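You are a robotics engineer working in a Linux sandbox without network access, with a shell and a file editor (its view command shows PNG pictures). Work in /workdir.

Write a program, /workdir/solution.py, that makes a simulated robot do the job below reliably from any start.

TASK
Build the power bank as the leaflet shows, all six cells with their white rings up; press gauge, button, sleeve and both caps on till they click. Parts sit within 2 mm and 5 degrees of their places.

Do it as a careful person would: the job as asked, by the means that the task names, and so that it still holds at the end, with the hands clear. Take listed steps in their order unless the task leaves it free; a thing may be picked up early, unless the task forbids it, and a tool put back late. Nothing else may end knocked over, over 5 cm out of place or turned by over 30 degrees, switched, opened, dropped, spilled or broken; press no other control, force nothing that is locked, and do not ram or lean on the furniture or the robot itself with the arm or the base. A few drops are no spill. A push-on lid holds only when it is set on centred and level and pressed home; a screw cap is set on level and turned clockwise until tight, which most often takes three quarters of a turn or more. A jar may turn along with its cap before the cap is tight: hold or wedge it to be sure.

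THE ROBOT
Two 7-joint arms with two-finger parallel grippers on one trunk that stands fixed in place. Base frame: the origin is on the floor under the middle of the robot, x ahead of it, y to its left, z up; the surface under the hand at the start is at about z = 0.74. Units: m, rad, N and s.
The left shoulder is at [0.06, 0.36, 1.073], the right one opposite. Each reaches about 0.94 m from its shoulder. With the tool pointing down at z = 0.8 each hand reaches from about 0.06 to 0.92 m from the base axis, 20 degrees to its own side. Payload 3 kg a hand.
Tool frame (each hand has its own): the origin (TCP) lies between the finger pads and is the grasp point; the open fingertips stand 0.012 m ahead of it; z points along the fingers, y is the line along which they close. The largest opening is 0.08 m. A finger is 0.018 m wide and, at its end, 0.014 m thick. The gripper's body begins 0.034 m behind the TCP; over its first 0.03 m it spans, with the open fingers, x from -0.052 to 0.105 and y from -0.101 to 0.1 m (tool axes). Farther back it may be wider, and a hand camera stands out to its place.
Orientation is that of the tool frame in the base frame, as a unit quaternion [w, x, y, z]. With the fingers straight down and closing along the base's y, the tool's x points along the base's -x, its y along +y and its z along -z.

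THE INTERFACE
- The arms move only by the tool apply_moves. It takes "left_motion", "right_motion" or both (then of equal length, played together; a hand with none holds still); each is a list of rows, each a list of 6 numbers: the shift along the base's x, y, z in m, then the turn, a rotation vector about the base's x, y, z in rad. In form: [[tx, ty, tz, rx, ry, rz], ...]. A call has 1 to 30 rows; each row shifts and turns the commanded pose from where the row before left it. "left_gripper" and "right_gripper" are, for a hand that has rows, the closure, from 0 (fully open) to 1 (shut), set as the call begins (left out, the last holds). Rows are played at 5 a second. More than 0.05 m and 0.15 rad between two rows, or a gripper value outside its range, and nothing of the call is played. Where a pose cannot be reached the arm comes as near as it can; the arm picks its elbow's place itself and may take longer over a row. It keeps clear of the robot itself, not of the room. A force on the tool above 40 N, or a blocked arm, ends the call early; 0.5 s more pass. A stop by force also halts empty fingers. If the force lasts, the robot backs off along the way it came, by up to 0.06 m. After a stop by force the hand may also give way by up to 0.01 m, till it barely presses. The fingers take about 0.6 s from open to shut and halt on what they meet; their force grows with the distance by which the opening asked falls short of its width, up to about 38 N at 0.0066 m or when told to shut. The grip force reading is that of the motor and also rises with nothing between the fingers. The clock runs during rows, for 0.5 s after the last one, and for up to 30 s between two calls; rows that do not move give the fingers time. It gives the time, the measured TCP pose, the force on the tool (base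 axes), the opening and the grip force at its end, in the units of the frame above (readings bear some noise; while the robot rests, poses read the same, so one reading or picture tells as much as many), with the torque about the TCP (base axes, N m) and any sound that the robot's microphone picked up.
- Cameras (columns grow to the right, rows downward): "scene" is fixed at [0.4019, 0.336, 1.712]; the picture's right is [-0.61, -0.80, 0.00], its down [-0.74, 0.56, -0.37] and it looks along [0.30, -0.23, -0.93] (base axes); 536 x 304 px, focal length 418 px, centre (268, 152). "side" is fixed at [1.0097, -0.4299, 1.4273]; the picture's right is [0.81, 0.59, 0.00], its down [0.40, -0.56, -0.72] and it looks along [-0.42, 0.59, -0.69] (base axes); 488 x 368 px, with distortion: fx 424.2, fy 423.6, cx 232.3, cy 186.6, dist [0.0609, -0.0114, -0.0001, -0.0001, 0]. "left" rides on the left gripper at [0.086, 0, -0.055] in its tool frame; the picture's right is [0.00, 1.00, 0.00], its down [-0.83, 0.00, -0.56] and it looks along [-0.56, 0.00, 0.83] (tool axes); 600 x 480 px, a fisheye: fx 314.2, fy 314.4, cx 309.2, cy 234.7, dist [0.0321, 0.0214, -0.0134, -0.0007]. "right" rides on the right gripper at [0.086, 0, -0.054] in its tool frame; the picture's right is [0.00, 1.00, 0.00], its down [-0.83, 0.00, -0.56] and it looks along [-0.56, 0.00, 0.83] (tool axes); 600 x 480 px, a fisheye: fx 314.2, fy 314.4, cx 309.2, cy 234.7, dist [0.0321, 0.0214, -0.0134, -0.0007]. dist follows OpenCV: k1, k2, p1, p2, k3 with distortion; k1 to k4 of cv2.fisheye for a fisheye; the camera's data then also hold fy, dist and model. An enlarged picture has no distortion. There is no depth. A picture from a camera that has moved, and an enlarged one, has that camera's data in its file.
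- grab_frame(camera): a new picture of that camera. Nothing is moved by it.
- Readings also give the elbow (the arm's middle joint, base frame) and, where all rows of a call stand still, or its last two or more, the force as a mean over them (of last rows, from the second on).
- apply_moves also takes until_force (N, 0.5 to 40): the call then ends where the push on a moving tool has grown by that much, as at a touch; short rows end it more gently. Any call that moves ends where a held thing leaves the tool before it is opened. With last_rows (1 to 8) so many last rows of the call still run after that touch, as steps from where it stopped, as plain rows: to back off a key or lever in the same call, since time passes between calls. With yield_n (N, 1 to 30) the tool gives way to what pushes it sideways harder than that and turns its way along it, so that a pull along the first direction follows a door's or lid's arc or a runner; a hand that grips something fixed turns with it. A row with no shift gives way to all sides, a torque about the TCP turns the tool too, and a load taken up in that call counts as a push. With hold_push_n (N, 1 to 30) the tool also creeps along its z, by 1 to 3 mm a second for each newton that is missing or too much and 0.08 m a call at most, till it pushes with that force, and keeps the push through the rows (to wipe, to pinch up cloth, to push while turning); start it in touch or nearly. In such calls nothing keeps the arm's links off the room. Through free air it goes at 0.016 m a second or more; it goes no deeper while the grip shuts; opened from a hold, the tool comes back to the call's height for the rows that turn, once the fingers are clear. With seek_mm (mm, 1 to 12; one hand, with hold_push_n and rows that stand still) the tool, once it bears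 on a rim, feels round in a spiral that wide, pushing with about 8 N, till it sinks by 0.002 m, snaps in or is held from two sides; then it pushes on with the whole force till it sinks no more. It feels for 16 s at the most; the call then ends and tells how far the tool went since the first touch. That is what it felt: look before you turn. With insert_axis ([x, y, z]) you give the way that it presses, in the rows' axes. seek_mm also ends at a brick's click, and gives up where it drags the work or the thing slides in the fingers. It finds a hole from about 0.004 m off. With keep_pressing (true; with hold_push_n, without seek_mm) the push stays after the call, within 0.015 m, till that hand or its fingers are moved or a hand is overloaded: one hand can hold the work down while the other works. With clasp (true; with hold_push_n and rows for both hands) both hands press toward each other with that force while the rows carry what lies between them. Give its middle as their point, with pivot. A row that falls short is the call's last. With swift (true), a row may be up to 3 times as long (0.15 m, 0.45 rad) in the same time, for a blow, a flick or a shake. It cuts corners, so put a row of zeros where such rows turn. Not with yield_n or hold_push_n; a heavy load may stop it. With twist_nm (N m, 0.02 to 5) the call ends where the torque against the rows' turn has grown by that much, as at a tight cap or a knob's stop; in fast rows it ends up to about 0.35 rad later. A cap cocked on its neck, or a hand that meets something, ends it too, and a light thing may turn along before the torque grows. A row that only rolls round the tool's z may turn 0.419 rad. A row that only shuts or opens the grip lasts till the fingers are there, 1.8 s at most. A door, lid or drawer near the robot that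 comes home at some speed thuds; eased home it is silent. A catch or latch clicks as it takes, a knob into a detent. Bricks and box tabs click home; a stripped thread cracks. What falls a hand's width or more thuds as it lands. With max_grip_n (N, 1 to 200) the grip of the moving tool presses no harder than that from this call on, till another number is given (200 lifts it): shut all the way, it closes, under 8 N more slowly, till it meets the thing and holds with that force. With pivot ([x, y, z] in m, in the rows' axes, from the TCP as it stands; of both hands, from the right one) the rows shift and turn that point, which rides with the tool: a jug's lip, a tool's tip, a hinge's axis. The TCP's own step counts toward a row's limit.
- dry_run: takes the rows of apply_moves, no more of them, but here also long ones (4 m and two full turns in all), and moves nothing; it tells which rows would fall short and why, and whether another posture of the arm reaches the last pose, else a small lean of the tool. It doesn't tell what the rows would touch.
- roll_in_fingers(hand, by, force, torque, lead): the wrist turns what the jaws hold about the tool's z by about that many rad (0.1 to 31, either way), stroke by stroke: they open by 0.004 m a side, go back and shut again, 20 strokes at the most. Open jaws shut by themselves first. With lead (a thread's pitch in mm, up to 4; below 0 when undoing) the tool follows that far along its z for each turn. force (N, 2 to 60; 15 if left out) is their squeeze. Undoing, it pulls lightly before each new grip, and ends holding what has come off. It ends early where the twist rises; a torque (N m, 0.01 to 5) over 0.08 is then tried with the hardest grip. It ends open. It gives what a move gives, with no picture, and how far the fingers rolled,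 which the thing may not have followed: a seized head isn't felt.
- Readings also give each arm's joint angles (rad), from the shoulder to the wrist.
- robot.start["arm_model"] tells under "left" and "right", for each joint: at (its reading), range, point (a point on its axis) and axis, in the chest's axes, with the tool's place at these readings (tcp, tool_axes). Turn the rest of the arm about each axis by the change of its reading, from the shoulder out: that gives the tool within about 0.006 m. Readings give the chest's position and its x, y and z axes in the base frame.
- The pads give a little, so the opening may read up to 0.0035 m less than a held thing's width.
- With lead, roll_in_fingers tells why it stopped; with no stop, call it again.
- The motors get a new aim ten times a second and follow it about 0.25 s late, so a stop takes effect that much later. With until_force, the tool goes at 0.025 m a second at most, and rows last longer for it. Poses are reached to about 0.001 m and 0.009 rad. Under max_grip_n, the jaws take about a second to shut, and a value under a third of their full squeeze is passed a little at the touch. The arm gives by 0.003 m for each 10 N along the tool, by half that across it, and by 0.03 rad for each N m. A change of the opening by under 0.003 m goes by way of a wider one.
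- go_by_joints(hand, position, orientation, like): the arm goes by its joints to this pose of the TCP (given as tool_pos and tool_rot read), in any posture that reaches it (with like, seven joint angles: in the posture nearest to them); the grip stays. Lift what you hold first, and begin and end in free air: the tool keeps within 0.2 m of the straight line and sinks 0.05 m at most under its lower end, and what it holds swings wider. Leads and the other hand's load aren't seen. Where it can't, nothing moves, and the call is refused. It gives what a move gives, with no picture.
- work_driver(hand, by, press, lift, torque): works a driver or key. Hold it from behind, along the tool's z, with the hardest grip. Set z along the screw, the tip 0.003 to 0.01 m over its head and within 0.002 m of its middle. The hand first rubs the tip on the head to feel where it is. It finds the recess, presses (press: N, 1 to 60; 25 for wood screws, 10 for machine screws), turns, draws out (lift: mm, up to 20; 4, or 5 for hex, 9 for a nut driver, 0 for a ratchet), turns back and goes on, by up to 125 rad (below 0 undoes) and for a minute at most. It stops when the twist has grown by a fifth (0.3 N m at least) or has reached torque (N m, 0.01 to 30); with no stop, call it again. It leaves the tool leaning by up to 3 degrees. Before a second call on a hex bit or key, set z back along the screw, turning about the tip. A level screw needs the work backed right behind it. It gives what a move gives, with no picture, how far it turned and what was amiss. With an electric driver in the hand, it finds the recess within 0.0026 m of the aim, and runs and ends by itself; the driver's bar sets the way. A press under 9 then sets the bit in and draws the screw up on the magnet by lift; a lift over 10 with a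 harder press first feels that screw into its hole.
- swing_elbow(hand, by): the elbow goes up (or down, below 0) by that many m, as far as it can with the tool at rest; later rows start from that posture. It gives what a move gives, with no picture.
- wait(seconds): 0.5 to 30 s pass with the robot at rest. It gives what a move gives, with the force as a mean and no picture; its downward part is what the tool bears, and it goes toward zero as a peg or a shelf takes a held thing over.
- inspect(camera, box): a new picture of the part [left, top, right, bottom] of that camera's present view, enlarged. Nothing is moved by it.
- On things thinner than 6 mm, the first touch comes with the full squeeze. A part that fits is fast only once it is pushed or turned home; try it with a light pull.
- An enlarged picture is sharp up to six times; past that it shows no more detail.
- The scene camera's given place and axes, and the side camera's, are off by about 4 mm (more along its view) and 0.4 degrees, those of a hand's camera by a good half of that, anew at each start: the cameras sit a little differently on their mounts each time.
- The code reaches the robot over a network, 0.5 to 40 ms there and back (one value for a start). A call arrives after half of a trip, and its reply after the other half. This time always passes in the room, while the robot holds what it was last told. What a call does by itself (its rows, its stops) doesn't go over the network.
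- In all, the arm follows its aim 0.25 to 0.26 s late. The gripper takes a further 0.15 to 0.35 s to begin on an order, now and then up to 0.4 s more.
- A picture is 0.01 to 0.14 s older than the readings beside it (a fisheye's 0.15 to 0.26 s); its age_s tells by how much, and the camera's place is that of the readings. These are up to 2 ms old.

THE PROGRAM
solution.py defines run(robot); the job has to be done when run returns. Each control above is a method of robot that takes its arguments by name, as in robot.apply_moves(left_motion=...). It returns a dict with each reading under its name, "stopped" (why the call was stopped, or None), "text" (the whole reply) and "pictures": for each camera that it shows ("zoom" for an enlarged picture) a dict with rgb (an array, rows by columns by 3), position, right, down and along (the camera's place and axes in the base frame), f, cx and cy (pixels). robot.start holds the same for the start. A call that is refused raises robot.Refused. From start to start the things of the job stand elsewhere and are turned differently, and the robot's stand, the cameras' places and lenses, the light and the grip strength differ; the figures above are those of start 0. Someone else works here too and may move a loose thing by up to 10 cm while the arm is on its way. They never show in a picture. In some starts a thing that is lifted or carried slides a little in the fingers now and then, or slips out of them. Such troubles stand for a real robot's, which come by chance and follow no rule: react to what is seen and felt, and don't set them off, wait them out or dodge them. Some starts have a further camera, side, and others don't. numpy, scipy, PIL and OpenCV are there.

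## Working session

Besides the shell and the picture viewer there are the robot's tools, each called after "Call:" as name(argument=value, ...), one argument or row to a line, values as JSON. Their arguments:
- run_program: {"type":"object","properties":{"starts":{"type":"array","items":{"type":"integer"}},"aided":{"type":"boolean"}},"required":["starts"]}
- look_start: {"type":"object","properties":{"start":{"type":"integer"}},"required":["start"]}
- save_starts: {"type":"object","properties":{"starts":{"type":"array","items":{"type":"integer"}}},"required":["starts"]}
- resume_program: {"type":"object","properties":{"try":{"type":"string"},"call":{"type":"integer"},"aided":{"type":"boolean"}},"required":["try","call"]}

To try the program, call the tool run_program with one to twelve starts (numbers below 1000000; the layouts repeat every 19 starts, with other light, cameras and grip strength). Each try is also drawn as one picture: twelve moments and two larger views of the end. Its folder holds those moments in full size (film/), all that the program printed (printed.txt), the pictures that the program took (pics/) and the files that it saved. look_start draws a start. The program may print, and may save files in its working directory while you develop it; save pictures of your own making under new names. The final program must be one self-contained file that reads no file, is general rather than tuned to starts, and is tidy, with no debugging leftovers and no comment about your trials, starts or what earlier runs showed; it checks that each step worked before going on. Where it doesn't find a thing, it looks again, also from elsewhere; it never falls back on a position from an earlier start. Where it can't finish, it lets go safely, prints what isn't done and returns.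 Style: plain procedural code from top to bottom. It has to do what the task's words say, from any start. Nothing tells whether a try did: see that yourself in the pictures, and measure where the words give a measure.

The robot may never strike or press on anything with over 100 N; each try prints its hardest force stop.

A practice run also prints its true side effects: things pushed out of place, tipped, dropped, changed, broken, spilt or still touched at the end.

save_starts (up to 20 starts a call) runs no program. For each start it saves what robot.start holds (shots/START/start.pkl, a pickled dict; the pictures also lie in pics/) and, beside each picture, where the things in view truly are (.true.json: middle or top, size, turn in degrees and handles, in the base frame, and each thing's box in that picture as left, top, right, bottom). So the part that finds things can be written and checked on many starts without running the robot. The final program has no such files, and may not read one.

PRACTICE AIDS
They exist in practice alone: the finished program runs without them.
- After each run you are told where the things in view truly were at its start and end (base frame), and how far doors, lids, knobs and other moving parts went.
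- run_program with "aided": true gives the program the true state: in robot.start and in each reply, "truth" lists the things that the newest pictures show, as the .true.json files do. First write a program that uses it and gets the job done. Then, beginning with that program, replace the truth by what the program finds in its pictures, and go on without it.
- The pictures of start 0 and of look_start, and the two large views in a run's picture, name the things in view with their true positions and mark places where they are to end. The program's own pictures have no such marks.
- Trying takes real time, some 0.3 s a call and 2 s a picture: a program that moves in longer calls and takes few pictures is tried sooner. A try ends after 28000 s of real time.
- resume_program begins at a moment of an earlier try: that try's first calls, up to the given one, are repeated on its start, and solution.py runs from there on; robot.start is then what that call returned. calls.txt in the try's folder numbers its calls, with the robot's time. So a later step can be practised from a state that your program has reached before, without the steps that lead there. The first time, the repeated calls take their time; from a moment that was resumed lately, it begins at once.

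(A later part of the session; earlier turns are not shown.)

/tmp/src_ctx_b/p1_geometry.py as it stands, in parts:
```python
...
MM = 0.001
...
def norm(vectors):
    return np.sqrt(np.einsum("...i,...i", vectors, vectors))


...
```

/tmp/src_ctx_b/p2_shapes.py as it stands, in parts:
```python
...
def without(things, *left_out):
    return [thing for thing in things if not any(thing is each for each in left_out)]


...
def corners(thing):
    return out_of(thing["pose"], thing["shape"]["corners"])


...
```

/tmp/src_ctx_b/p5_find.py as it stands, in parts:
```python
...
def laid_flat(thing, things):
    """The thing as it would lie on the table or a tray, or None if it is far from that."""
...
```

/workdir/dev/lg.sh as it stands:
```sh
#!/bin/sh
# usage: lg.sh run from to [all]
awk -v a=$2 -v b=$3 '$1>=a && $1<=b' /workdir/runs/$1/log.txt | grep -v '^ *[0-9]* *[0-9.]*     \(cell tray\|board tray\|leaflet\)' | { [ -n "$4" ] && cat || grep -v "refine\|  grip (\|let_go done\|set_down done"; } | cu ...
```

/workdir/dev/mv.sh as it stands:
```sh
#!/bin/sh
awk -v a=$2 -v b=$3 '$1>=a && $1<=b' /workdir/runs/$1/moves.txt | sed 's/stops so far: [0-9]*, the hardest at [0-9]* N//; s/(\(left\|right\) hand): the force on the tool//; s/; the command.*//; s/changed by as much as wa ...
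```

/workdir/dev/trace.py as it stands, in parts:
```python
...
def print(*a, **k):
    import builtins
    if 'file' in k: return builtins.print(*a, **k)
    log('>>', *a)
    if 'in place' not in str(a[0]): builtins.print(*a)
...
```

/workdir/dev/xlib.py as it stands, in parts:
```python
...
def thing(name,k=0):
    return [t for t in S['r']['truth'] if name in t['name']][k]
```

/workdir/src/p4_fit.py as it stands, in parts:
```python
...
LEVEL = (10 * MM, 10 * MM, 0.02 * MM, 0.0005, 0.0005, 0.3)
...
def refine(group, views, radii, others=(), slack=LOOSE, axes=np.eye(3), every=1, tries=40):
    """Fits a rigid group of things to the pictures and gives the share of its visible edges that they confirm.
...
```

```bash
cd /workdir; sed -n '61,66p;193,398p' src/p5_find.py
```

```text
    "gauge": (1, 2, [0, 5], [(0, 0), (90, 0), (180, 0), (0, 90)]),
    "dust cap": (1, 2, [0, 5], [(0, 0), (90, 0), (62, 0), (115, 0), (0, 65), (0, 115)]),
}
SQUARELY = {"cell tray": 0, "board tray": 0, "leaflet": -np.pi / 2}


def resting(name, rotation, floor):
    """A thing with this rotation on a floor of that height, its middle over the origin."""
    thing = new_thing(name, pose(rotation=rotation))
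    thing["pose"][:3, 3] = np.r_[-middle(thing)[:2], floor - cloud(thing)[:, 2].min()]
    return thing


def guesses(field, name, rest, floors):
    """Poses in which the field shows a thing of this kind that rests that way, the likeliest first."""
    count, symmetry = KINDS[name][:2]
    thing = resting(name, turn(np.radians([*rest, 0])), TABLE_Z)
    patterns, found = pattern(thing), []
    span = 2 * np.pi / (max(symmetry, 1) if rest[0] % 180 == rest[1] == 0 else 1)
    steps = 1 if symmetry == 0 and rest[0] % 180 == 0 else int(span * norm(cloud(thing)[:, :2]).max() / (3.5 * MM)) + 1
    yaws = SQUARELY[name] + np.radians(np.arange(-12, 13)) if name in SQUARELY else np.arange(steps) * span / steps
    for sector in np.array_split(yaws, 1 if name in SQUARELY else min(len(yaws), round(span / 1.6))):
        frames = [pose([0, 0, floor * MM], yawed(yaw)) for yaw in sector for floor in floors]
        scores = []
        for frame in frames:
            across, along, faces, ring = [np.c_[out_of(frame, points[:, :3]), points[:, 3:]] for points in patterns]
            twist = [0, 0, 0, np.arctan2(frame[1, 0], frame[0, 0])]
            scores.append(pattern_scores(field, name, across + twist, along + twist, faces, ring))
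        best = np.max(scores, 0)
        for _ in range(count + 5):
            cell = np.unravel_index(best.argmax(), FIELD_SIZE)
            frame = frames[np.argmax([each[cell] for each in scores])] @ thing["pose"]
            found.append((best[cell] / 12000, shifted(frame, [*(FIELD_LOW + np.array(cell) * FIELD_PITCH), 0])))
            cv2.circle(best, (int(cell[1]), int(cell[0])), int(thing["shape"]["half"].min() / FIELD_PITCH) + 2, 0, -1)
    found.sort(key=lambda each: -each[0])
    return found


def clashes(thing, things):
    """Whether one of the things, of much the same colour, already takes this one's place."""
    for each in things:
        if each["name"] == thing["name"] or any({each["name"], thing["name"]} <= group for group in ALIKE):
            for inner, outer in ((thing, each), (each, thing)):
                box = outer["shape"]["corners"][-1] - outer["shape"]["middle"]
                if (np.abs(into(outer["pose"], middle(inner)) - outer["shape"]["middle"]) < box + 7 * MM).all():
                    return True
    return False


def views_of(thing, views):
    return [view for view in views if framed(view, pixels_of(view, cloud(thing)[::9])).mean() > 0.05]


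def turned_over(thing, angles):
    """The thing's pose after a turn (degrees) about its own middle."""
    centre = pose(thing["shape"]["middle"])
    return thing["pose"] @ centre @ pose(rotation=turn(np.radians(angles))) @ inverse(centre)


def choose_pose(thing, frames, views, radii, things):
    """Of the thing's pose and these others, takes the one whose edges the views confirm best."""
    twins = [dict(thing, pose=frame) for frame in [thing["pose"], *frames]]
    scores = np.array([refine([twin], views, radii, without(things, thing), tries=20) for twin in twins])
    evidence = (scores - 0.6 * scores.max()) * [twin["marks"] * (1 + 0.03 * twin["pose"][2, 2]) for twin in twins]
    thing["pose"] = twins[np.argmax(evidence)]["pose"]


def find_ring(cell, views, things):
    """Turns a cell's pose so that its top is the end where a ring stands out round the middle."""
    angles = np.arange(16) * np.pi / 8
    circles = np.vstack([np.c_[np.cos(angles), np.sin(angles), 0 * angles] * radius * MM for radius in (5.4, 1.8)])
    contrasts = cell.setdefault("contrasts", [[], []])
    for end, way in enumerate((-1, 1)):
        points, outward = out_of(cell["pose"], circles + end * cell["shape"]["height"] * UP), way * cell["pose"][:3, 2]
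        for view in views:
            if unit(camera_of(view)[:3, 3] - points[0]) @ outward > 0.35 \
                    and in_sight(view, points + MM * outward, without(things, cell)).all():
                light = np.log(sample(view, pixels_of(view, points))[:, 1])
                contrasts[end].append(np.median(light[:16]) - np.median(light[16:]))
    bottom, top = [np.ptp([0, *each]) if each else 0.2 for each in contrasts]
    if bottom > top and (bottom > 0.2 or len(contrasts[1]) > 1):
        cell["pose"] = turned_over(cell, (180, 0, 0))
        contrasts.reverse()


def tell_sides(thing, views, radii, things):
    """Settles which way round a thing lies that looks much the same both ways."""
    if thing["name"] == "cell":
        find_ring(thing, views, things)
    elif thing["name"] in TWINS:
        choose_pose(thing, [turned_over(thing, angles) for angles in TWINS[thing["name"]]], views, radii, things)


def laid_flat(thing, things):
    """The thing as it would lie on the table or a tray, or None if it is far from that."""
    frame, centre = thing["pose"], middle(thing)
    axis = np.argmax(np.abs(frame[2, :3]))
    normal = frame[:3, axis] * np.sign(frame[2, axis])
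    if KINDS[thing["name"]][1] == 0 and axis != 2:
        normal = unit(UP - frame[:3, 2] * frame[2, 2])
    rotation = turn(swing(normal, UP))
    flat = dict(thing, pose=pose(centre - rotation @ centre, rotation) @ frame)
    floors = heights_at(ground([each for each in things if "tray" in each["name"]]), cloud(flat) * 0.75 + centre / 4)
    drop = cloud(flat)[:, 2].min() - np.quantile(floors, 0.8)
    if normal[2] < 0.9 or abs(drop) > 8 * MM:
        return None
    return dict(flat, pose=shifted(flat["pose"], -drop * UP))


def locate(thing, views, radii, things, slack=LOOSE):
    """Fits a thing to the views: as lying flat, unless they speak clearly against that."""
    score = refine([thing], views, radii, things, slack)
    flat = laid_flat(thing, things)
    flat_score = refine([flat], views, radii, without(things, thing), LEVEL) if flat else 0.0
    thing["flat"] = flat_score > 0.88 * score
    if thing["flat"]:
        thing["pose"], score = flat["pose"], flat_score
    return score


def best_apart(tried, things, count):
    """The best of the tried things that clash neither with each other nor with the things."""
    chosen = []
    for thing in sorted(tried, key=lambda each: -each["score"]):
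        if len(chosen) < count and not clashes(thing, things + chosen):
            chosen.append(thing)
    return chosen


def find_kind(field, views, name, count, things):
    tried, sure = [], []
    slack = LEVEL if name in SQUARELY else LOOSE
    for rest in KINDS[name][3]:
        found = [(likeness, new_thing(name, frame)) for likeness, frame in guesses(field, name, rest, KINDS[name][2])]
        for likeness, thing in [each for each in found if not clashes(each[1], things + sure)][:count + 3]:
            if clashes(thing, sure):
                continue
            seen = views_of(thing, views)
            edges = refine([thing], seen, (7, 5, 3.5, 3), things + sure, slack, every=2 - (name in SQUARELY))
            doubts = sum(kind == name and norm(place - middle(thing)) < 0.01 for kind, place in STATE["mistakes"])
            thing["score"] = edges * likeness * 0.6 ** doubts
            tried.append(thing)
            sure = best_apart([each for each in tried if each["score"] > SURE], things, count)
            if len(sure) == count:
                return sure
    return best_apart(tried, things, count)


def find_things(views, field, known):
    """All the things that the views show, beside those that are known."""
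    things = list(known)
    for name, (count, *_) in KINDS.items():
        count -= sum(thing["name"] == name for thing in known)
        if count <= 0:
            continue
        if name in ("top cap", "gauge", "dust cap"):
            field = build_field(views, things, LEVELS[:9])
        for thing in find_kind(field, views, name, count, things):
            if name not in SQUARELY:
                locate(thing, views_of(thing, views), (5, 3, 2.5), things)
                tell_sides(thing, views_of(thing, views), (4, 3), things)
            if name in SQUARELY or thing["score"] > (0.25 if name in ("button", "cell") else 0.1):
                things.append(thing)
    return things


def find_stack(views, field):
    """Finds what has been built, near its last place or else wherever its top part shows."""
    stack, tried = STATE["stack"], []
    top = [thing for thing in stack if thing["name"] not in ("cell", "gauge", "button", "dust cap")][-1]
    height = (top["pose"][2, 3] - stack[0]["pose"][2, 3]) / MM
    for frame in [top["pose"]] + [each[1] for each in guesses(field, top["name"], (0, 0), [height, height + 5])[:4]]:
        for twist in (0, np.pi):
            change = frame @ pose(rotation=yawed(twist)) @ inverse(top["pose"])
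            group = [dict(thing, pose=change @ thing["pose"]) for thing in stack]
            tried.append((refine(group, views_of(group[0], views), (7, 5, 3.5, 3), slack=LEVEL, every=2), group))
        if tried[0][0] > 0.4:
            break
    scores = [score + 0.05 * (number == 0) for number, (score, _) in enumerate(tried)]
    for thing, found in zip(stack, tried[np.argmax(scores)][1]):
        thing["pose"] = found["pose"]


def photograph_table(hand, columns):
    """Pictures of the table in front of this arm from three sides, from other places at each survey."""
    use(hand)
    views, offset = [], 0.025 * np.sin(STATE["surveys"] * np.array([2.0, 1.3, 0.0]))
    for (x, y), yaw, order in (((0.76, 0.1), -1.4, 1), ((0.6, 0.0), 0.0, -1), ((0.75, -0.1), 1.25, 1)):
        for column in columns[::order]:
            rotation = yawed(yaw) @ DOWN
            frame = pose([x, column + y, 1.055] + offset - rotation @ STATE["mount"][hand][:3, 3], rotation)
            while strain(hand, frame) >= 1 and frame[0, 3] > 0.5:
                frame = shifted(frame, [-0.01, 0, 0])
            with suppress(Trouble):
                move(hand, [[frame]])
            views += [shoot(hand, grid(row + np.array([-0.125, 0, 0.125]), column + np.array([-0.13, 0, 0.13]), [TABLE_Z]))
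                      for row in (0.635, 0.865)]
    with suppress(Trouble):
        move(hand, [[HOME[hand]]])
    if hand not in STATE["white"]:
        STATE["white"][hand] = white_balance(views)
    return views


def survey():
    views = photograph_table("right", [-0.16]) + photograph_table("left", [0.08, 0.32, 0.56])
    field = build_field(views)
    if STATE["stack"]:
        find_stack(views, field)
    STATE.update(things=find_things(views, field, STATE["stack"]), unsure=False, surveys=STATE["surveys"] + 1)
```

```bash
cd /workdir; python3 - <<'E'
s=open('src/p5_find.py').read()
old=s[s.index("    flat = laid_flat(thing, things)\n"):s.index("    if thing[\"flat\"]:\n")]
new='''    flat = laid_flat(thing, things)
    sunken = flat and (corners(thing) - corners(flat))[:, 2].max() < 0.8 * MM
    flat_score = refine([flat], views, radii, without(things, thing), LEVEL) if flat else 0.0
    thing["flat"] = flat_score > (0.5 if sunken else 0.88) * score
'''
open('src/p5_find.py','w').write(s.replace(old,new))
E
for s in 62 63 52 56; do echo == $s; grep ">> Trouble\|>> While" runs/028_start$s/log.txt | cut -c1-150; done; W=175 dev/lg.sh 028_start62 95 260 | grep -v "^ *[0-9]* *[0-9.]*     \|unwind\|clear_hands" | head -30
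```

```text
== 62
 226  334.3 >> Trouble with the grey: the grey is not between the fingers.
 286  430.1 >> Trouble with the grey: the left arm was stopped: stopped in row 7 (left hand): the force on the tool changed by as much as was asked; t
 513  762.6 >> Trouble with the cell: the left arm was stopped: stopped in row 15 (left hand): the force on the tool changed by as much as was asked; 
 760 1098.3 >> Trouble with the red: the left arm was stopped: stopped in row 7 (left hand): the force on the tool changed by as much as was asked; th
 883 1302.9 >> Trouble with the yellow: the yellow has slid in the fingers.
== 63
 487  706.0 >> Trouble with the yellow: the yellow has slid in the fingers.
 605  902.0 >> Trouble with the gauge: the left arm fell short.
 835 1251.8 >> Trouble with the dust cap: the dust cap has moved.
 982 1452.1 >> Trouble with the dust cap: the dust cap doesn't sit right.
== 52
 269  387.1 >> Trouble with the cell: the cell is not between the fingers.
 467  691.5 >> Trouble with the yellow: the yellow has slid in the fingers.
 624  946.2 >> Trouble with the button: the button was not found.
 927 1375.0 >> Trouble with the dust cap: the dust cap doesn't sit right.
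== 56
 366  496.7 >> Trouble with the yellow: the yellow has slid in the fingers.
 781 1114.1 >> Trouble with the dust cap: the dust cap has slid in the fingers.
 914 1284.3 >> Trouble with the dust cap: the dust cap doesn't sit right.
 959 1363.4 >> Trouble with the dust cap: the dust cap is not where it was.
 101  168.6 EXAMINE foot (616.13 158.67 740.00) yaw -119.86 tilt 0.00 err [ 0.1 -0.3  0. ] yaw 0.1 T0 flat  0.2s
 101  168.6 >> The foot is in place.
 101  168.6 ==== STEP 1 green real 613
 101  168.6 PLAN green : cell left stage cost 0.4 from (720.00 250.62 747.07) yaw 17.97 tilt 0.28 to (705.75 14.25 745.01) yaw 150.00 tilt 0.00 w 18 m 0.006 tool (719.85 250.3
 105  177.2 EXAMINE cell (720.29 249.68 745.01) yaw 20.79 tilt 0.02 err [ 0.3 -0.3  0.5] yaw 43.8 T0 flat  0.1s
 105  177.2 PLAN green : cell left stage cost 0.4 from (720.29 249.68 745.01) yaw 20.79 tilt 0.02 to (705.75 14.25 745.01) yaw 150.00 tilt 0.00 w 18 m 0.006 tool (720.28 249.6
 114  190.8 TAKE cell (721.01 249.93 757.33) yaw 170.36 tilt 0.12 err [ 1.  -0.1 -0.2] yaw 13.4 T0   0.4s
 122  204.6 PLAN green : green left seat cost 1.5 from (784.55 255.31 755.61) yaw 90.19 tilt 1.17 to (616.13 158.67 743.00) yaw -119.86 tilt 0.00 w 65 m 0.006 tool (784.64 255
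 127  209.5 EXAMINE green (784.50 254.01 753.40) yaw 90.21 tilt 1.01 err [-0.5 -1.  -0.6] yaw 0.2 T0   0.2s
 127  209.5 PLAN green : green left seat cost 2.0 from (784.50 254.01 753.40) yaw 90.21 tilt 1.01 to (616.13 158.67 743.00) yaw -119.86 tilt 0.00 w 65 m 0.003 tool (784.48 253
 140  222.8 TAKE green (783.80 252.45 765.40) yaw 90.16 tilt 0.57 err [-0.2 -1.6 -0.7] yaw 0.2 T0 flat  0.4s
 148  235.8   AIM green (615.16 159.32 757.81) yaw -119.18 tilt 0.10 err [0.2 1.3 0.8] yaw -0.2 T0 flat  0.9s
 167  254.8   SITS_RIGHT green (615.31 159.13 744.84) yaw -119.50 tilt 0.29 err [-0.7  0.1  0.8] yaw 0.5 T0 flat False 0.7s
 208  315.3   square_up done 
 211  317.3   SITS_RIGHT green (614.41 160.58 743.19) yaw -120.08 tilt 0.05 err [ 0.4  0.6 -0.9] yaw -0.1 T0 flat True 0.8s
 211  317.3 INSERT green (614.41 160.58 743.19) yaw -120.08 tilt 0.05 err [ 0.4  0.6 -0.9] yaw -0.1 T0 flat  3.1s
 211  317.3 >> The green is in place.
 211  317.3 ==== STEP 2 grey real 827
 211  317.3 PLAN grey : grey left seat cost 0.9 from (753.28 348.74 747.30) yaw 38.87 tilt 0.90 to (614.45 160.59 745.02) yaw 59.94 tilt 0.05 w 65 m 0.006 tool (753.52 348.93 
 215  320.8 EXAMINE grey (753.94 349.50 745.00) yaw 38.88 tilt 0.00 err [-0.1  0.5 -0.2] yaw -0.1 T0 flat  0.3s
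 215  320.8 PLAN grey : grey left seat cost 0.9 from (753.94 349.50 745.00) yaw 38.88 tilt 0.00 to (614.45 160.59 745.02) yaw 59.94 tilt 0.05 w 65 m 0.006 tool (753.94 349.50 
 224  331.3 TAKE grey (753.49 348.67 757.35) yaw 39.01 tilt 0.13 err [-0.5 -0.3  0.2] yaw 0.0 T0 flat  0.6s
 226  334.3   AIM grey (710.98 291.34 825.65) yaw 46.67 tilt 0.50 err [-2.1 -5.7 74.5] yaw 1.7 T11 flat  0.2s
 226  334.3   TROUBLE in insert the grey is not between the fingers
 226  334.3 INSERT grey (710.98 291.34 825.65) yaw 46.67 tilt 0.50 err [-2.1 -5.7 74.5] yaw 1.7 T11 flat  0.2s
 226  334.3 >> Trouble with the grey: the grey is not between the fingers.
```

```bash
cd /workdir; W=215 dev/lg.sh 028_start62 226 290 | grep -v "unwind\|clear_hands" | grep -v "^ *[0-9]* *[0-9.]*     [a-fh-z]\|     gau\|     gree"; W=130 dev/mv.sh 028_start62 282 286; echo; W=215 dev/lg.sh 028_start62 495 513| grep -v "unwind\|clear_hands"; W=130 dev/mv.sh 028_start62 510 513; echo;  W=215 dev/lg.sh 028_start62 745 760 | grep -v "unwind\|clear_hands"; W=130 dev/mv.sh 028_start62 757 760
```

```text
 226  334.3     TROUBLE in aim the grey is not between the fingers
 226  334.3   AIM grey (710.98 291.34 825.65) yaw 46.67 tilt 0.50 err [-2.1 -5.7 74.5] yaw 1.7 T11 flat  0.2s
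 226  334.3   TROUBLE in insert the grey is not between the fingers
 226  334.3 INSERT grey (710.98 291.34 825.65) yaw 46.67 tilt 0.50 err [-2.1 -5.7 74.5] yaw 1.7 T11 flat  0.2s
 226  334.3 >> Trouble with the grey: the grey is not between the fingers.
 275  389.4 SURVEY 40s 20
 275  389.4     grey (712.04 297.39 753.36) yaw 45.63 tilt 11.43 0.51
 275  389.4 ==== STEP 2 grey real 1017
 275  389.4 PLAN grey : grey left seat cost 2.0 from (712.04 297.39 753.36) yaw 45.63 tilt 11.43 to (614.95 159.75 745.02) yaw 59.99 tilt 0.05 w 65 m 0.003 tool (714.87 294.91 771.99) yaw 45.63 tilt 11.43 0.1s
 280  424.2 EXAMINE grey (712.23 297.83 751.94) yaw 45.71 tilt 11.35 err [0.1 0.1 0.6] yaw 0.7 T11   0.3s
 280  424.2 PLAN grey : grey left seat cost 2.0 from (712.23 297.83 751.94) yaw 45.71 tilt 11.35 to (614.95 159.75 745.02) yaw 59.99 tilt 0.05 w 65 m 0.003 tool (714.99 295.31 770.57) yaw 45.71 tilt 11.35 0.1s
 286  430.1   TROUBLE in take the left arm was stopped: stopped in row 7 (left hand): the force on the tool changed by as much as was asked; the commanded pose now lies on the row's line, as far along as the tool go
 286  430.1 TAKE grey (712.05 297.88 751.76) yaw 45.58 tilt 11.22 err [-0.1  0.1  0.4] yaw 0.6 T11   0.5s
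 286  430.1 >> Trouble with the grey: the left arm was stopped: stopped in row 7 (left hand): the force on the tool changed by as much as was asked; the commanded pose now lies on the row's line, as far along as the
 283  426.6 l move<travel<take 7 (720.30 289.60 790.30) yaw 45.76 tilt 11.24 F [-0.4  0.3  0.8] gap 70.9/0 q0.3 
 284  427.7 l move<travel<take 3 (717.90 292.20 792.70) yaw 45.76 tilt 11.41 F [-0.2 -0.1  0. ] gap 70.9/0 q0.3 
 286  430.1 l move<take 8 (713.70 296.30 774.90) yaw 45.51 tilt 11.19 F [-0.5 -0.5 -0.1] gap 70.9/0 q0.3 stopped in row 7  F

 505  751.0   feel_in done False
 513  762.6     TROUBLE in aim the left arm was stopped: stopped in row 15 (left hand): the force on the tool changed by as much as was asked; the commanded pose now lies on the row's line, as far along as the tool 
 513  762.6   AIM cell (636.41 164.60 766.71) yaw -26.36 tilt 0.16 err [ 1.4 -0.5 10.2] yaw 10.6 T4   0.8s
 513  762.6   TROUBLE in insert the left arm was stopped: stopped in row 15 (left hand): the force on the tool changed by as much as was asked; the commanded pose now lies on the row's line, as far along as the tool
 513  762.6 INSERT cell (636.41 164.60 766.71) yaw -26.36 tilt 0.16 err [ 1.4 -0.5 10.2] yaw 10.6 T4   3.5s
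 513  762.6 >> Trouble with the cell: the left arm was stopped: stopped in row 15 (left hand): the force on the tool changed by as much as was asked; the commanded pose now lies on the row's line, as far along as th
 512  759.1 l move<travel<aim<<genexpr> 6 (636.20 163.10 887.00) yaw -26.38 tilt 2.07 F [ 0.5  0.2 -0.6] gap 16.9/40 q1.0 
 513  762.6 l move<travel<aim<<genexpr> 15 (638.50 163.40 828.50) yaw -26.38 tilt 2.52 F [ 0.5 -0.2  0.8] gap 16.9/40 q0.9 stopped

 750 1087.6 PLAN red : red left seat cost 0.9 from (624.38 -90.41 745.00) yaw -60.00 tilt 0.00 to (610.31 164.55 804.26) yaw -114.02 tilt 0.19 w 44 m 0.003 tool (624.38 -90.41 758.80) yaw 30.00 tilt 0.00 0.2s
 755 1093.5 EXAMINE red (624.12 -89.98 745.00) yaw -60.28 tilt 0.00 err [ 0.1  0.  -0.4] yaw -0.3 T0 flat  0.2s
 755 1093.5 PLAN red : red left seat cost 0.9 from (624.12 -89.98 745.00) yaw -60.28 tilt 0.00 to (610.31 164.55 804.26) yaw -114.02 tilt 0.19 w 44 m 0.003 tool (624.12 -89.98 758.80) yaw 29.72 tilt 0.00 0.2s
 760 1098.3   TROUBLE in take the left arm was stopped: stopped in row 7 (left hand): the force on the tool changed by as much as was asked; the commanded pose now lies on the row's line, as far along as the tool go
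 760 1098.3 TAKE red (624.40 -89.68 745.12) yaw -60.25 tilt 0.09 err [ 0.4  0.3 -0.3] yaw -0.2 T0 flat  0.4s
 760 1098.3 >> Trouble with the red: the left arm was stopped: stopped in row 7 (left hand): the force on the tool changed by as much as was asked; the commanded pose now lies on the row's line, as far along as the 
 758 1096.0 l move<travel<take 7 (622.70 -92.60 782.30) yaw 30.02 tilt 0.16 F [ 0.2 -0.5 -0.4] gap 50.2/0 q0.9 
 760 1098.3 l move<take 9 (625.30 -86.10 766.10) yaw 29.55 tilt 0.23 F [-0.4  0.1 -0.3] gap 50.4/1 q0.8 stopped in row 7  F
```

```bash
cd /workdir; cat > dev/e9.py <<'E'
import glob,re,numpy as np
R=[]
for f in glob.glob('/workdir/runs/028_start*/moves.txt')+glob.glob('/workdir/runs/024_start*/moves.txt'):
    L=[]
    for l in open(f):
        m=re.match(r'\s*(\d+)\s+\S+ (\w) (\S*) ?(\d+) \((\S+) (\S+) (\S+)\) yaw (\S+) tilt (\S+) F \[(.*?)\] gap (\S+) q(\S+)',l)
        if m: L.append((m[3],np.array([float(m[k]) for k in (5,6,7)]),float(m[9]),float(m[12]),int(m[1])))
    for i,x in enumerate(L):
        if x[0]=='move<take' and L[i-1][0]=='move<travel<take' and x[2]<2:
            j=next((k for k in range(i+1,min(i+18,len(L))) if L[k][0]=='take'),None)
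            if j: R.append((np.linalg.norm((L[i-1][1]-L[j-1][1])[:2]),np.linalg.norm((x[1]-L[j-1][1])[:2]),x[3],f[14:25],x[4],(L[i-1][1]-L[j-1][1])[:2].round(1),(x[1]-L[j-1][1])[:2].round(1)))
a=np.array([r[:2] for r in R]); print(len(a),np.percentile(a,[50,90,97,100],axis=0).round(1).T)
for r in sorted(R,key=lambda r:-r[0])[:14]: print(np.round(r[:3],1),*r[3:])
print()
for r in sorted(R,key=lambda r:-r[1])[:8]: print(np.round(r[:3],1),*r[3:])
E
python3 dev/e9.py; W=130 dev/mv.sh 028_start62 484 513 | cut -c1-125
```

```text
352 [[1.3 2.3 2.8 4.4]
 [0.9 2.1 2.7 3.9]]
[4.4 1.5 0.8] 028_start63 677 [ 0.2 -4.4] [ 0.1 -1.5]
[4.3 1.5 0.5] 028_start62 971 [2.5 3.5] [1.2 0.9]
[3.3 0.2 0.4] 024_start39 788 [-3.2  0.9] [0.2 0.1]
[3.3 0.9 2.3] 024_start40 918 [-2.  -2.6] [0.  0.9]
[3.3 0.9 0.2] 028_start50 166 [-1.5 -2.9] [0.3 0.9]
[3.1 2.3 0.1] 024_start46 134 [-2.9 -1.1] [ 2.  -1.2]
[3.  0.6 0.1] 024_start46 257 [-1.9 -2.3] [ 0.3 -0.5]
[3.  1.3 0.2] 028_start51 108 [ 2.2 -2. ] [ 1.2 -0.5]
[3.  0.8 0.7] 024_start46 92 [ 2.9 -0.6] [-0.3  0.7]
[2.9 1.9 0.3] 028_start56 142 [-0.5  2.9] [-0.7 -1.8]
[2.9 0.  0.9] 024_start46 574 [ 2.8 -0.6] [0. 0.]
[2.8 0.9 0.2] 028_start54 378 [1.3 2.5] [-0.6 -0.7]
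[2.8 1.4 0.7] 028_start62 617 [0.1 2.8] [-1.3 -0.4]
[2.8 3.4 0.3] 028_start63 227 [ 2.  -1.9] [-1.3  3.1]

[2.1 3.9 0.2] 028_start52 393 [-0.7 -2. ] [-2.5 -3. ]
[2.8 3.4 0.3] 028_start63 227 [ 2.  -1.9] [-1.3  3.1]
[1.8 3.2 0. ] 028_start63 356 [ 1.4 -1.1] [ 2.3 -2.2]
[1.9 3.  0.3] 028_start62 220 [1.9 0.2] [-2.8  1.2]
[2.4 3.  0.3] 028_start63 161 [ 2.  -1.3] [-0.7  2.9]
[1.6 3.  1. ] 024_start49 756 [-0.1  1.6] [-1.4  2.6]
[2.3 3.  0.7] 028_start62 876 [-1.1 -2. ] [-1.4 -2.6]
[2.1 2.8 0.3] 028_start63 63 [2.1 0.4] [-2.8 -0.3]
 485  719.8 l feel_in<<genexpr><insert 3 (640.80 159.20 819.60) yaw -28.13 tilt 0.58 F [-0.5  0.7  1.1] gap 16.9/40 q0.9 
 486  721.0 l lower<feel_in<<genexpr><insert 19 (640.70 159.80 819.50) yaw -28.13 tilt 0.58 F [-0.1  0.   0.7] gap 16.9/40 q0
 487  722.1 l feel_in<<genexpr><insert 3 (639.30 159.30 820.50) yaw -28.60 tilt 0.23 F [ 0.4  0.5 -0.6] gap 16.9/40 q0.9 
 488  723.6 l lower<feel_in<<genexpr><insert 20 (640.10 159.70 819.30) yaw -28.60 tilt 0.23 F [ 0.5  0.3 -0.5] gap 16.9/40 q0
 489  724.7 l feel_in<<genexpr><insert 3 (639.20 159.70 820.40) yaw -28.60 tilt 0.65 F [ 0.3  0.3 -0.9] gap 16.9/39 q0.9 
 490  726.4 l lower<feel_in<<genexpr><insert 20 (639.10 159.60 819.40) yaw -28.49 tilt 0.65 F [ 0.1  0.3 -0.2] gap 16.9/40 q0
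 491  727.5 l feel_in<<genexpr><insert 3 (638.20 159.90 820.10) yaw -28.60 tilt 0.65 F [-0.4  0.2 -1.4] gap 16.9/40 q0.9 
 492  729.0 l lower<feel_in<<genexpr><insert 19 (638.40 160.40 819.30) yaw -28.60 tilt 0.65 F [0.2 0.4 0.1] gap 16.9/40 q0.9 
 493  730.8 l rub<feel_in<<genexpr><insert 6 (640.40 158.50 819.50) yaw -29.18 tilt 0.72 F [-0.9 -0.1  0.3] gap 16.9/40 q0.9 
 494  732.6 l rub<feel_in<<genexpr><insert 6 (638.70 160.20 819.70) yaw -28.60 tilt 0.65 F [ 1.5 -0.7  0.2] gap 16.9/41 q0.9 
 495  734.3 l rub<feel_in<<genexpr><insert 6 (640.60 160.60 819.60) yaw -28.13 tilt 0.67 F [-1.5 -0.2 -0.2] gap 16.9/40 q0.9 
 496  736.0 l rub<feel_in<<genexpr><insert 6 (640.20 157.90 819.60) yaw -28.13 tilt 0.72 F [ 1.8  0.6 -0.9] gap 16.9/40 q0.9 
 497  737.7 l rub<feel_in<<genexpr><insert 6 (637.90 159.70 819.30) yaw -28.02 tilt 0.67 F [ 0.7 -1.   0. ] gap 16.9/40 q0.9 
 498  739.4 l rub<feel_in<<genexpr><insert 6 (639.70 161.20 819.40) yaw -28.13 tilt 0.46 F [-1.7 -1.   2.4] gap 16.9/40 q0.9 
 499  741.1 l rub<feel_in<<genexpr><insert 6 (641.90 160.50 819.40) yaw -28.85 tilt 0.62 F [-1.3  1.7  3.5] gap 16.9/40 q0.9 
 500  742.9 l rub<feel_in<<genexpr><insert 6 (641.10 157.80 819.50) yaw -29.32 tilt 0.87 F [0.3 2.  2.3] gap 16.9/40 q0.9 
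 501  744.6 l rub<feel_in<<genexpr><insert 6 (637.30 157.70 819.40) yaw -28.82 tilt 0.41 F [-0.7 -0.4  1.6] gap 16.9/40 q0.9 
 502  746.3 l rub<feel_in<<genexpr><insert 6 (637.70 161.30 819.40) yaw -28.49 tilt 0.32 F [-1.5 -1.4  2.4] gap 16.9/40 q0.9 
 503  748.0 l rub<feel_in<<genexpr><insert 6 (639.90 162.50 819.60) yaw -28.02 tilt 0.57 F [-0.2 -0.2  0.4] gap 16.9/40 q0.9 
 504  749.7 l rub<feel_in<<genexpr><insert 6 (642.60 160.90 819.60) yaw -27.91 tilt 0.81 F [-0.3  1.3  3.7] gap 16.9/40 q0.9 
 505  751.0 l move<feel_in<<genexpr><insert 4 (641.80 160.60 823.50) yaw -27.91 tilt 0.67 F [ 0.4  0.2 -1. ] gap 16.9/40 q0.9
 506  752.6 l move<travel<go_over<aim 5 (643.10 160.00 883.90) yaw -27.41 tilt 0.65 F [0.  0.2 0.4] gap 16.9/40 q1.0 
 507  753.8 l move<travel<go_over<aim 3 (642.50 161.40 887.80) yaw -27.88 tilt 0.65 F [ 0.  -0.2 -0.8] gap 16.9/40 q1.0 
 508  755.3 l move<travel<go_over<aim 5 (654.30 135.60 887.00) yaw -28.96 tilt 0.34 F [-0.3  0.7 -0.2] gap 16.9/40 q0.9 
 509  756.8 l move<travel<go_over<aim 5 (653.30 135.40 877.30) yaw -28.96 tilt 0.34 F [-0.2 -1.3 -0.1] gap 16.9/40 q1.0 
 512  759.1 l move<travel<aim<<genexpr> 6 (636.20 163.10 887.00) yaw -26.38 tilt 2.07 F [ 0.5  0.2 -0.6] gap 16.9/40 q1.0 
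 513  762.6 l move<travel<aim<<genexpr> 15 (638.50 163.40 828.50) yaw -26.38 tilt 2.52 F [ 0.5 -0.2  0.8] gap 16.9/40 q0.9 st
```

```bash
cd /workdir; sed -n '220,223p' runs/028_start63/calls.txt | cut -c1-400; ls runs/028_start63 | head -20 | tr '\n' ' '; grep -n "moves.txt" -B12 -A6 dev/trace.py | cut -c1-220 | head -50
```

```text
220 314.6 s dry_run
221 317.1 s apply_moves
222 317.1 s inspect
223 318.0 s dry_run
calls.txt film film.png log.txt moves.txt pics printed.txt solution.py state126.pkl state189.pkl state218.pkl state256.pkl state291.pkl state346.pkl state382.pkl state415.pkl state445.pkl state501.pkl state53.pkl state533.pkl 17-        def f(**k):
18-            try: r = getattr(s.r, n)(**k)
19-            except s.Refused as e:
20-                log('REFUSED', n, str(e)[:200]); raise
21-            TR['n'] += 1; TR['t'] = r.get('time', TR['t'])
22-            if r.get('truth'): TR['truth'] = r['truth']
23-            if n == 'dry_run':
24-                if 'fall short' in r['text']: log('DRY', r['text'].split('\n')[0][:260])
25-            elif n != 'inspect':
26-                h = k.get('hand') or ('left' if 'left_motion' in k else 'right'); w, x, y, z = r[h + '_tool_rot']
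27-                T = pose(r[h + '_tool_pos'], Rotation.from_quat([x, y, z, w]).as_matrix()) @ pose(rotation=DOWN)
28-                extra = [l for l in r['text'].split('\n') if not l.startswith(('stops so far', 'left_', 'right_', 'time', 'chest', 'truth', 'left joints', 'right joints')) and l.strip()]
29:                with open('moves.txt', 'a') as o:
30-                    print('%4d %6.1f' % (TR['n'], TR['t']), h[0], caller(), len(k.get(h + '_motion', [])), desc(T), 'F', np.array(r[h + '_contact_force']), 'gap %.1f/%.0f' % (r[h + '_finger_gap'] * 1e3, r[h + '_finger
31-                for l in extra:
32-                    if 'heard' in l: log('##', l)
33-            return r
34-        return f
35-def near_truth(th):
```

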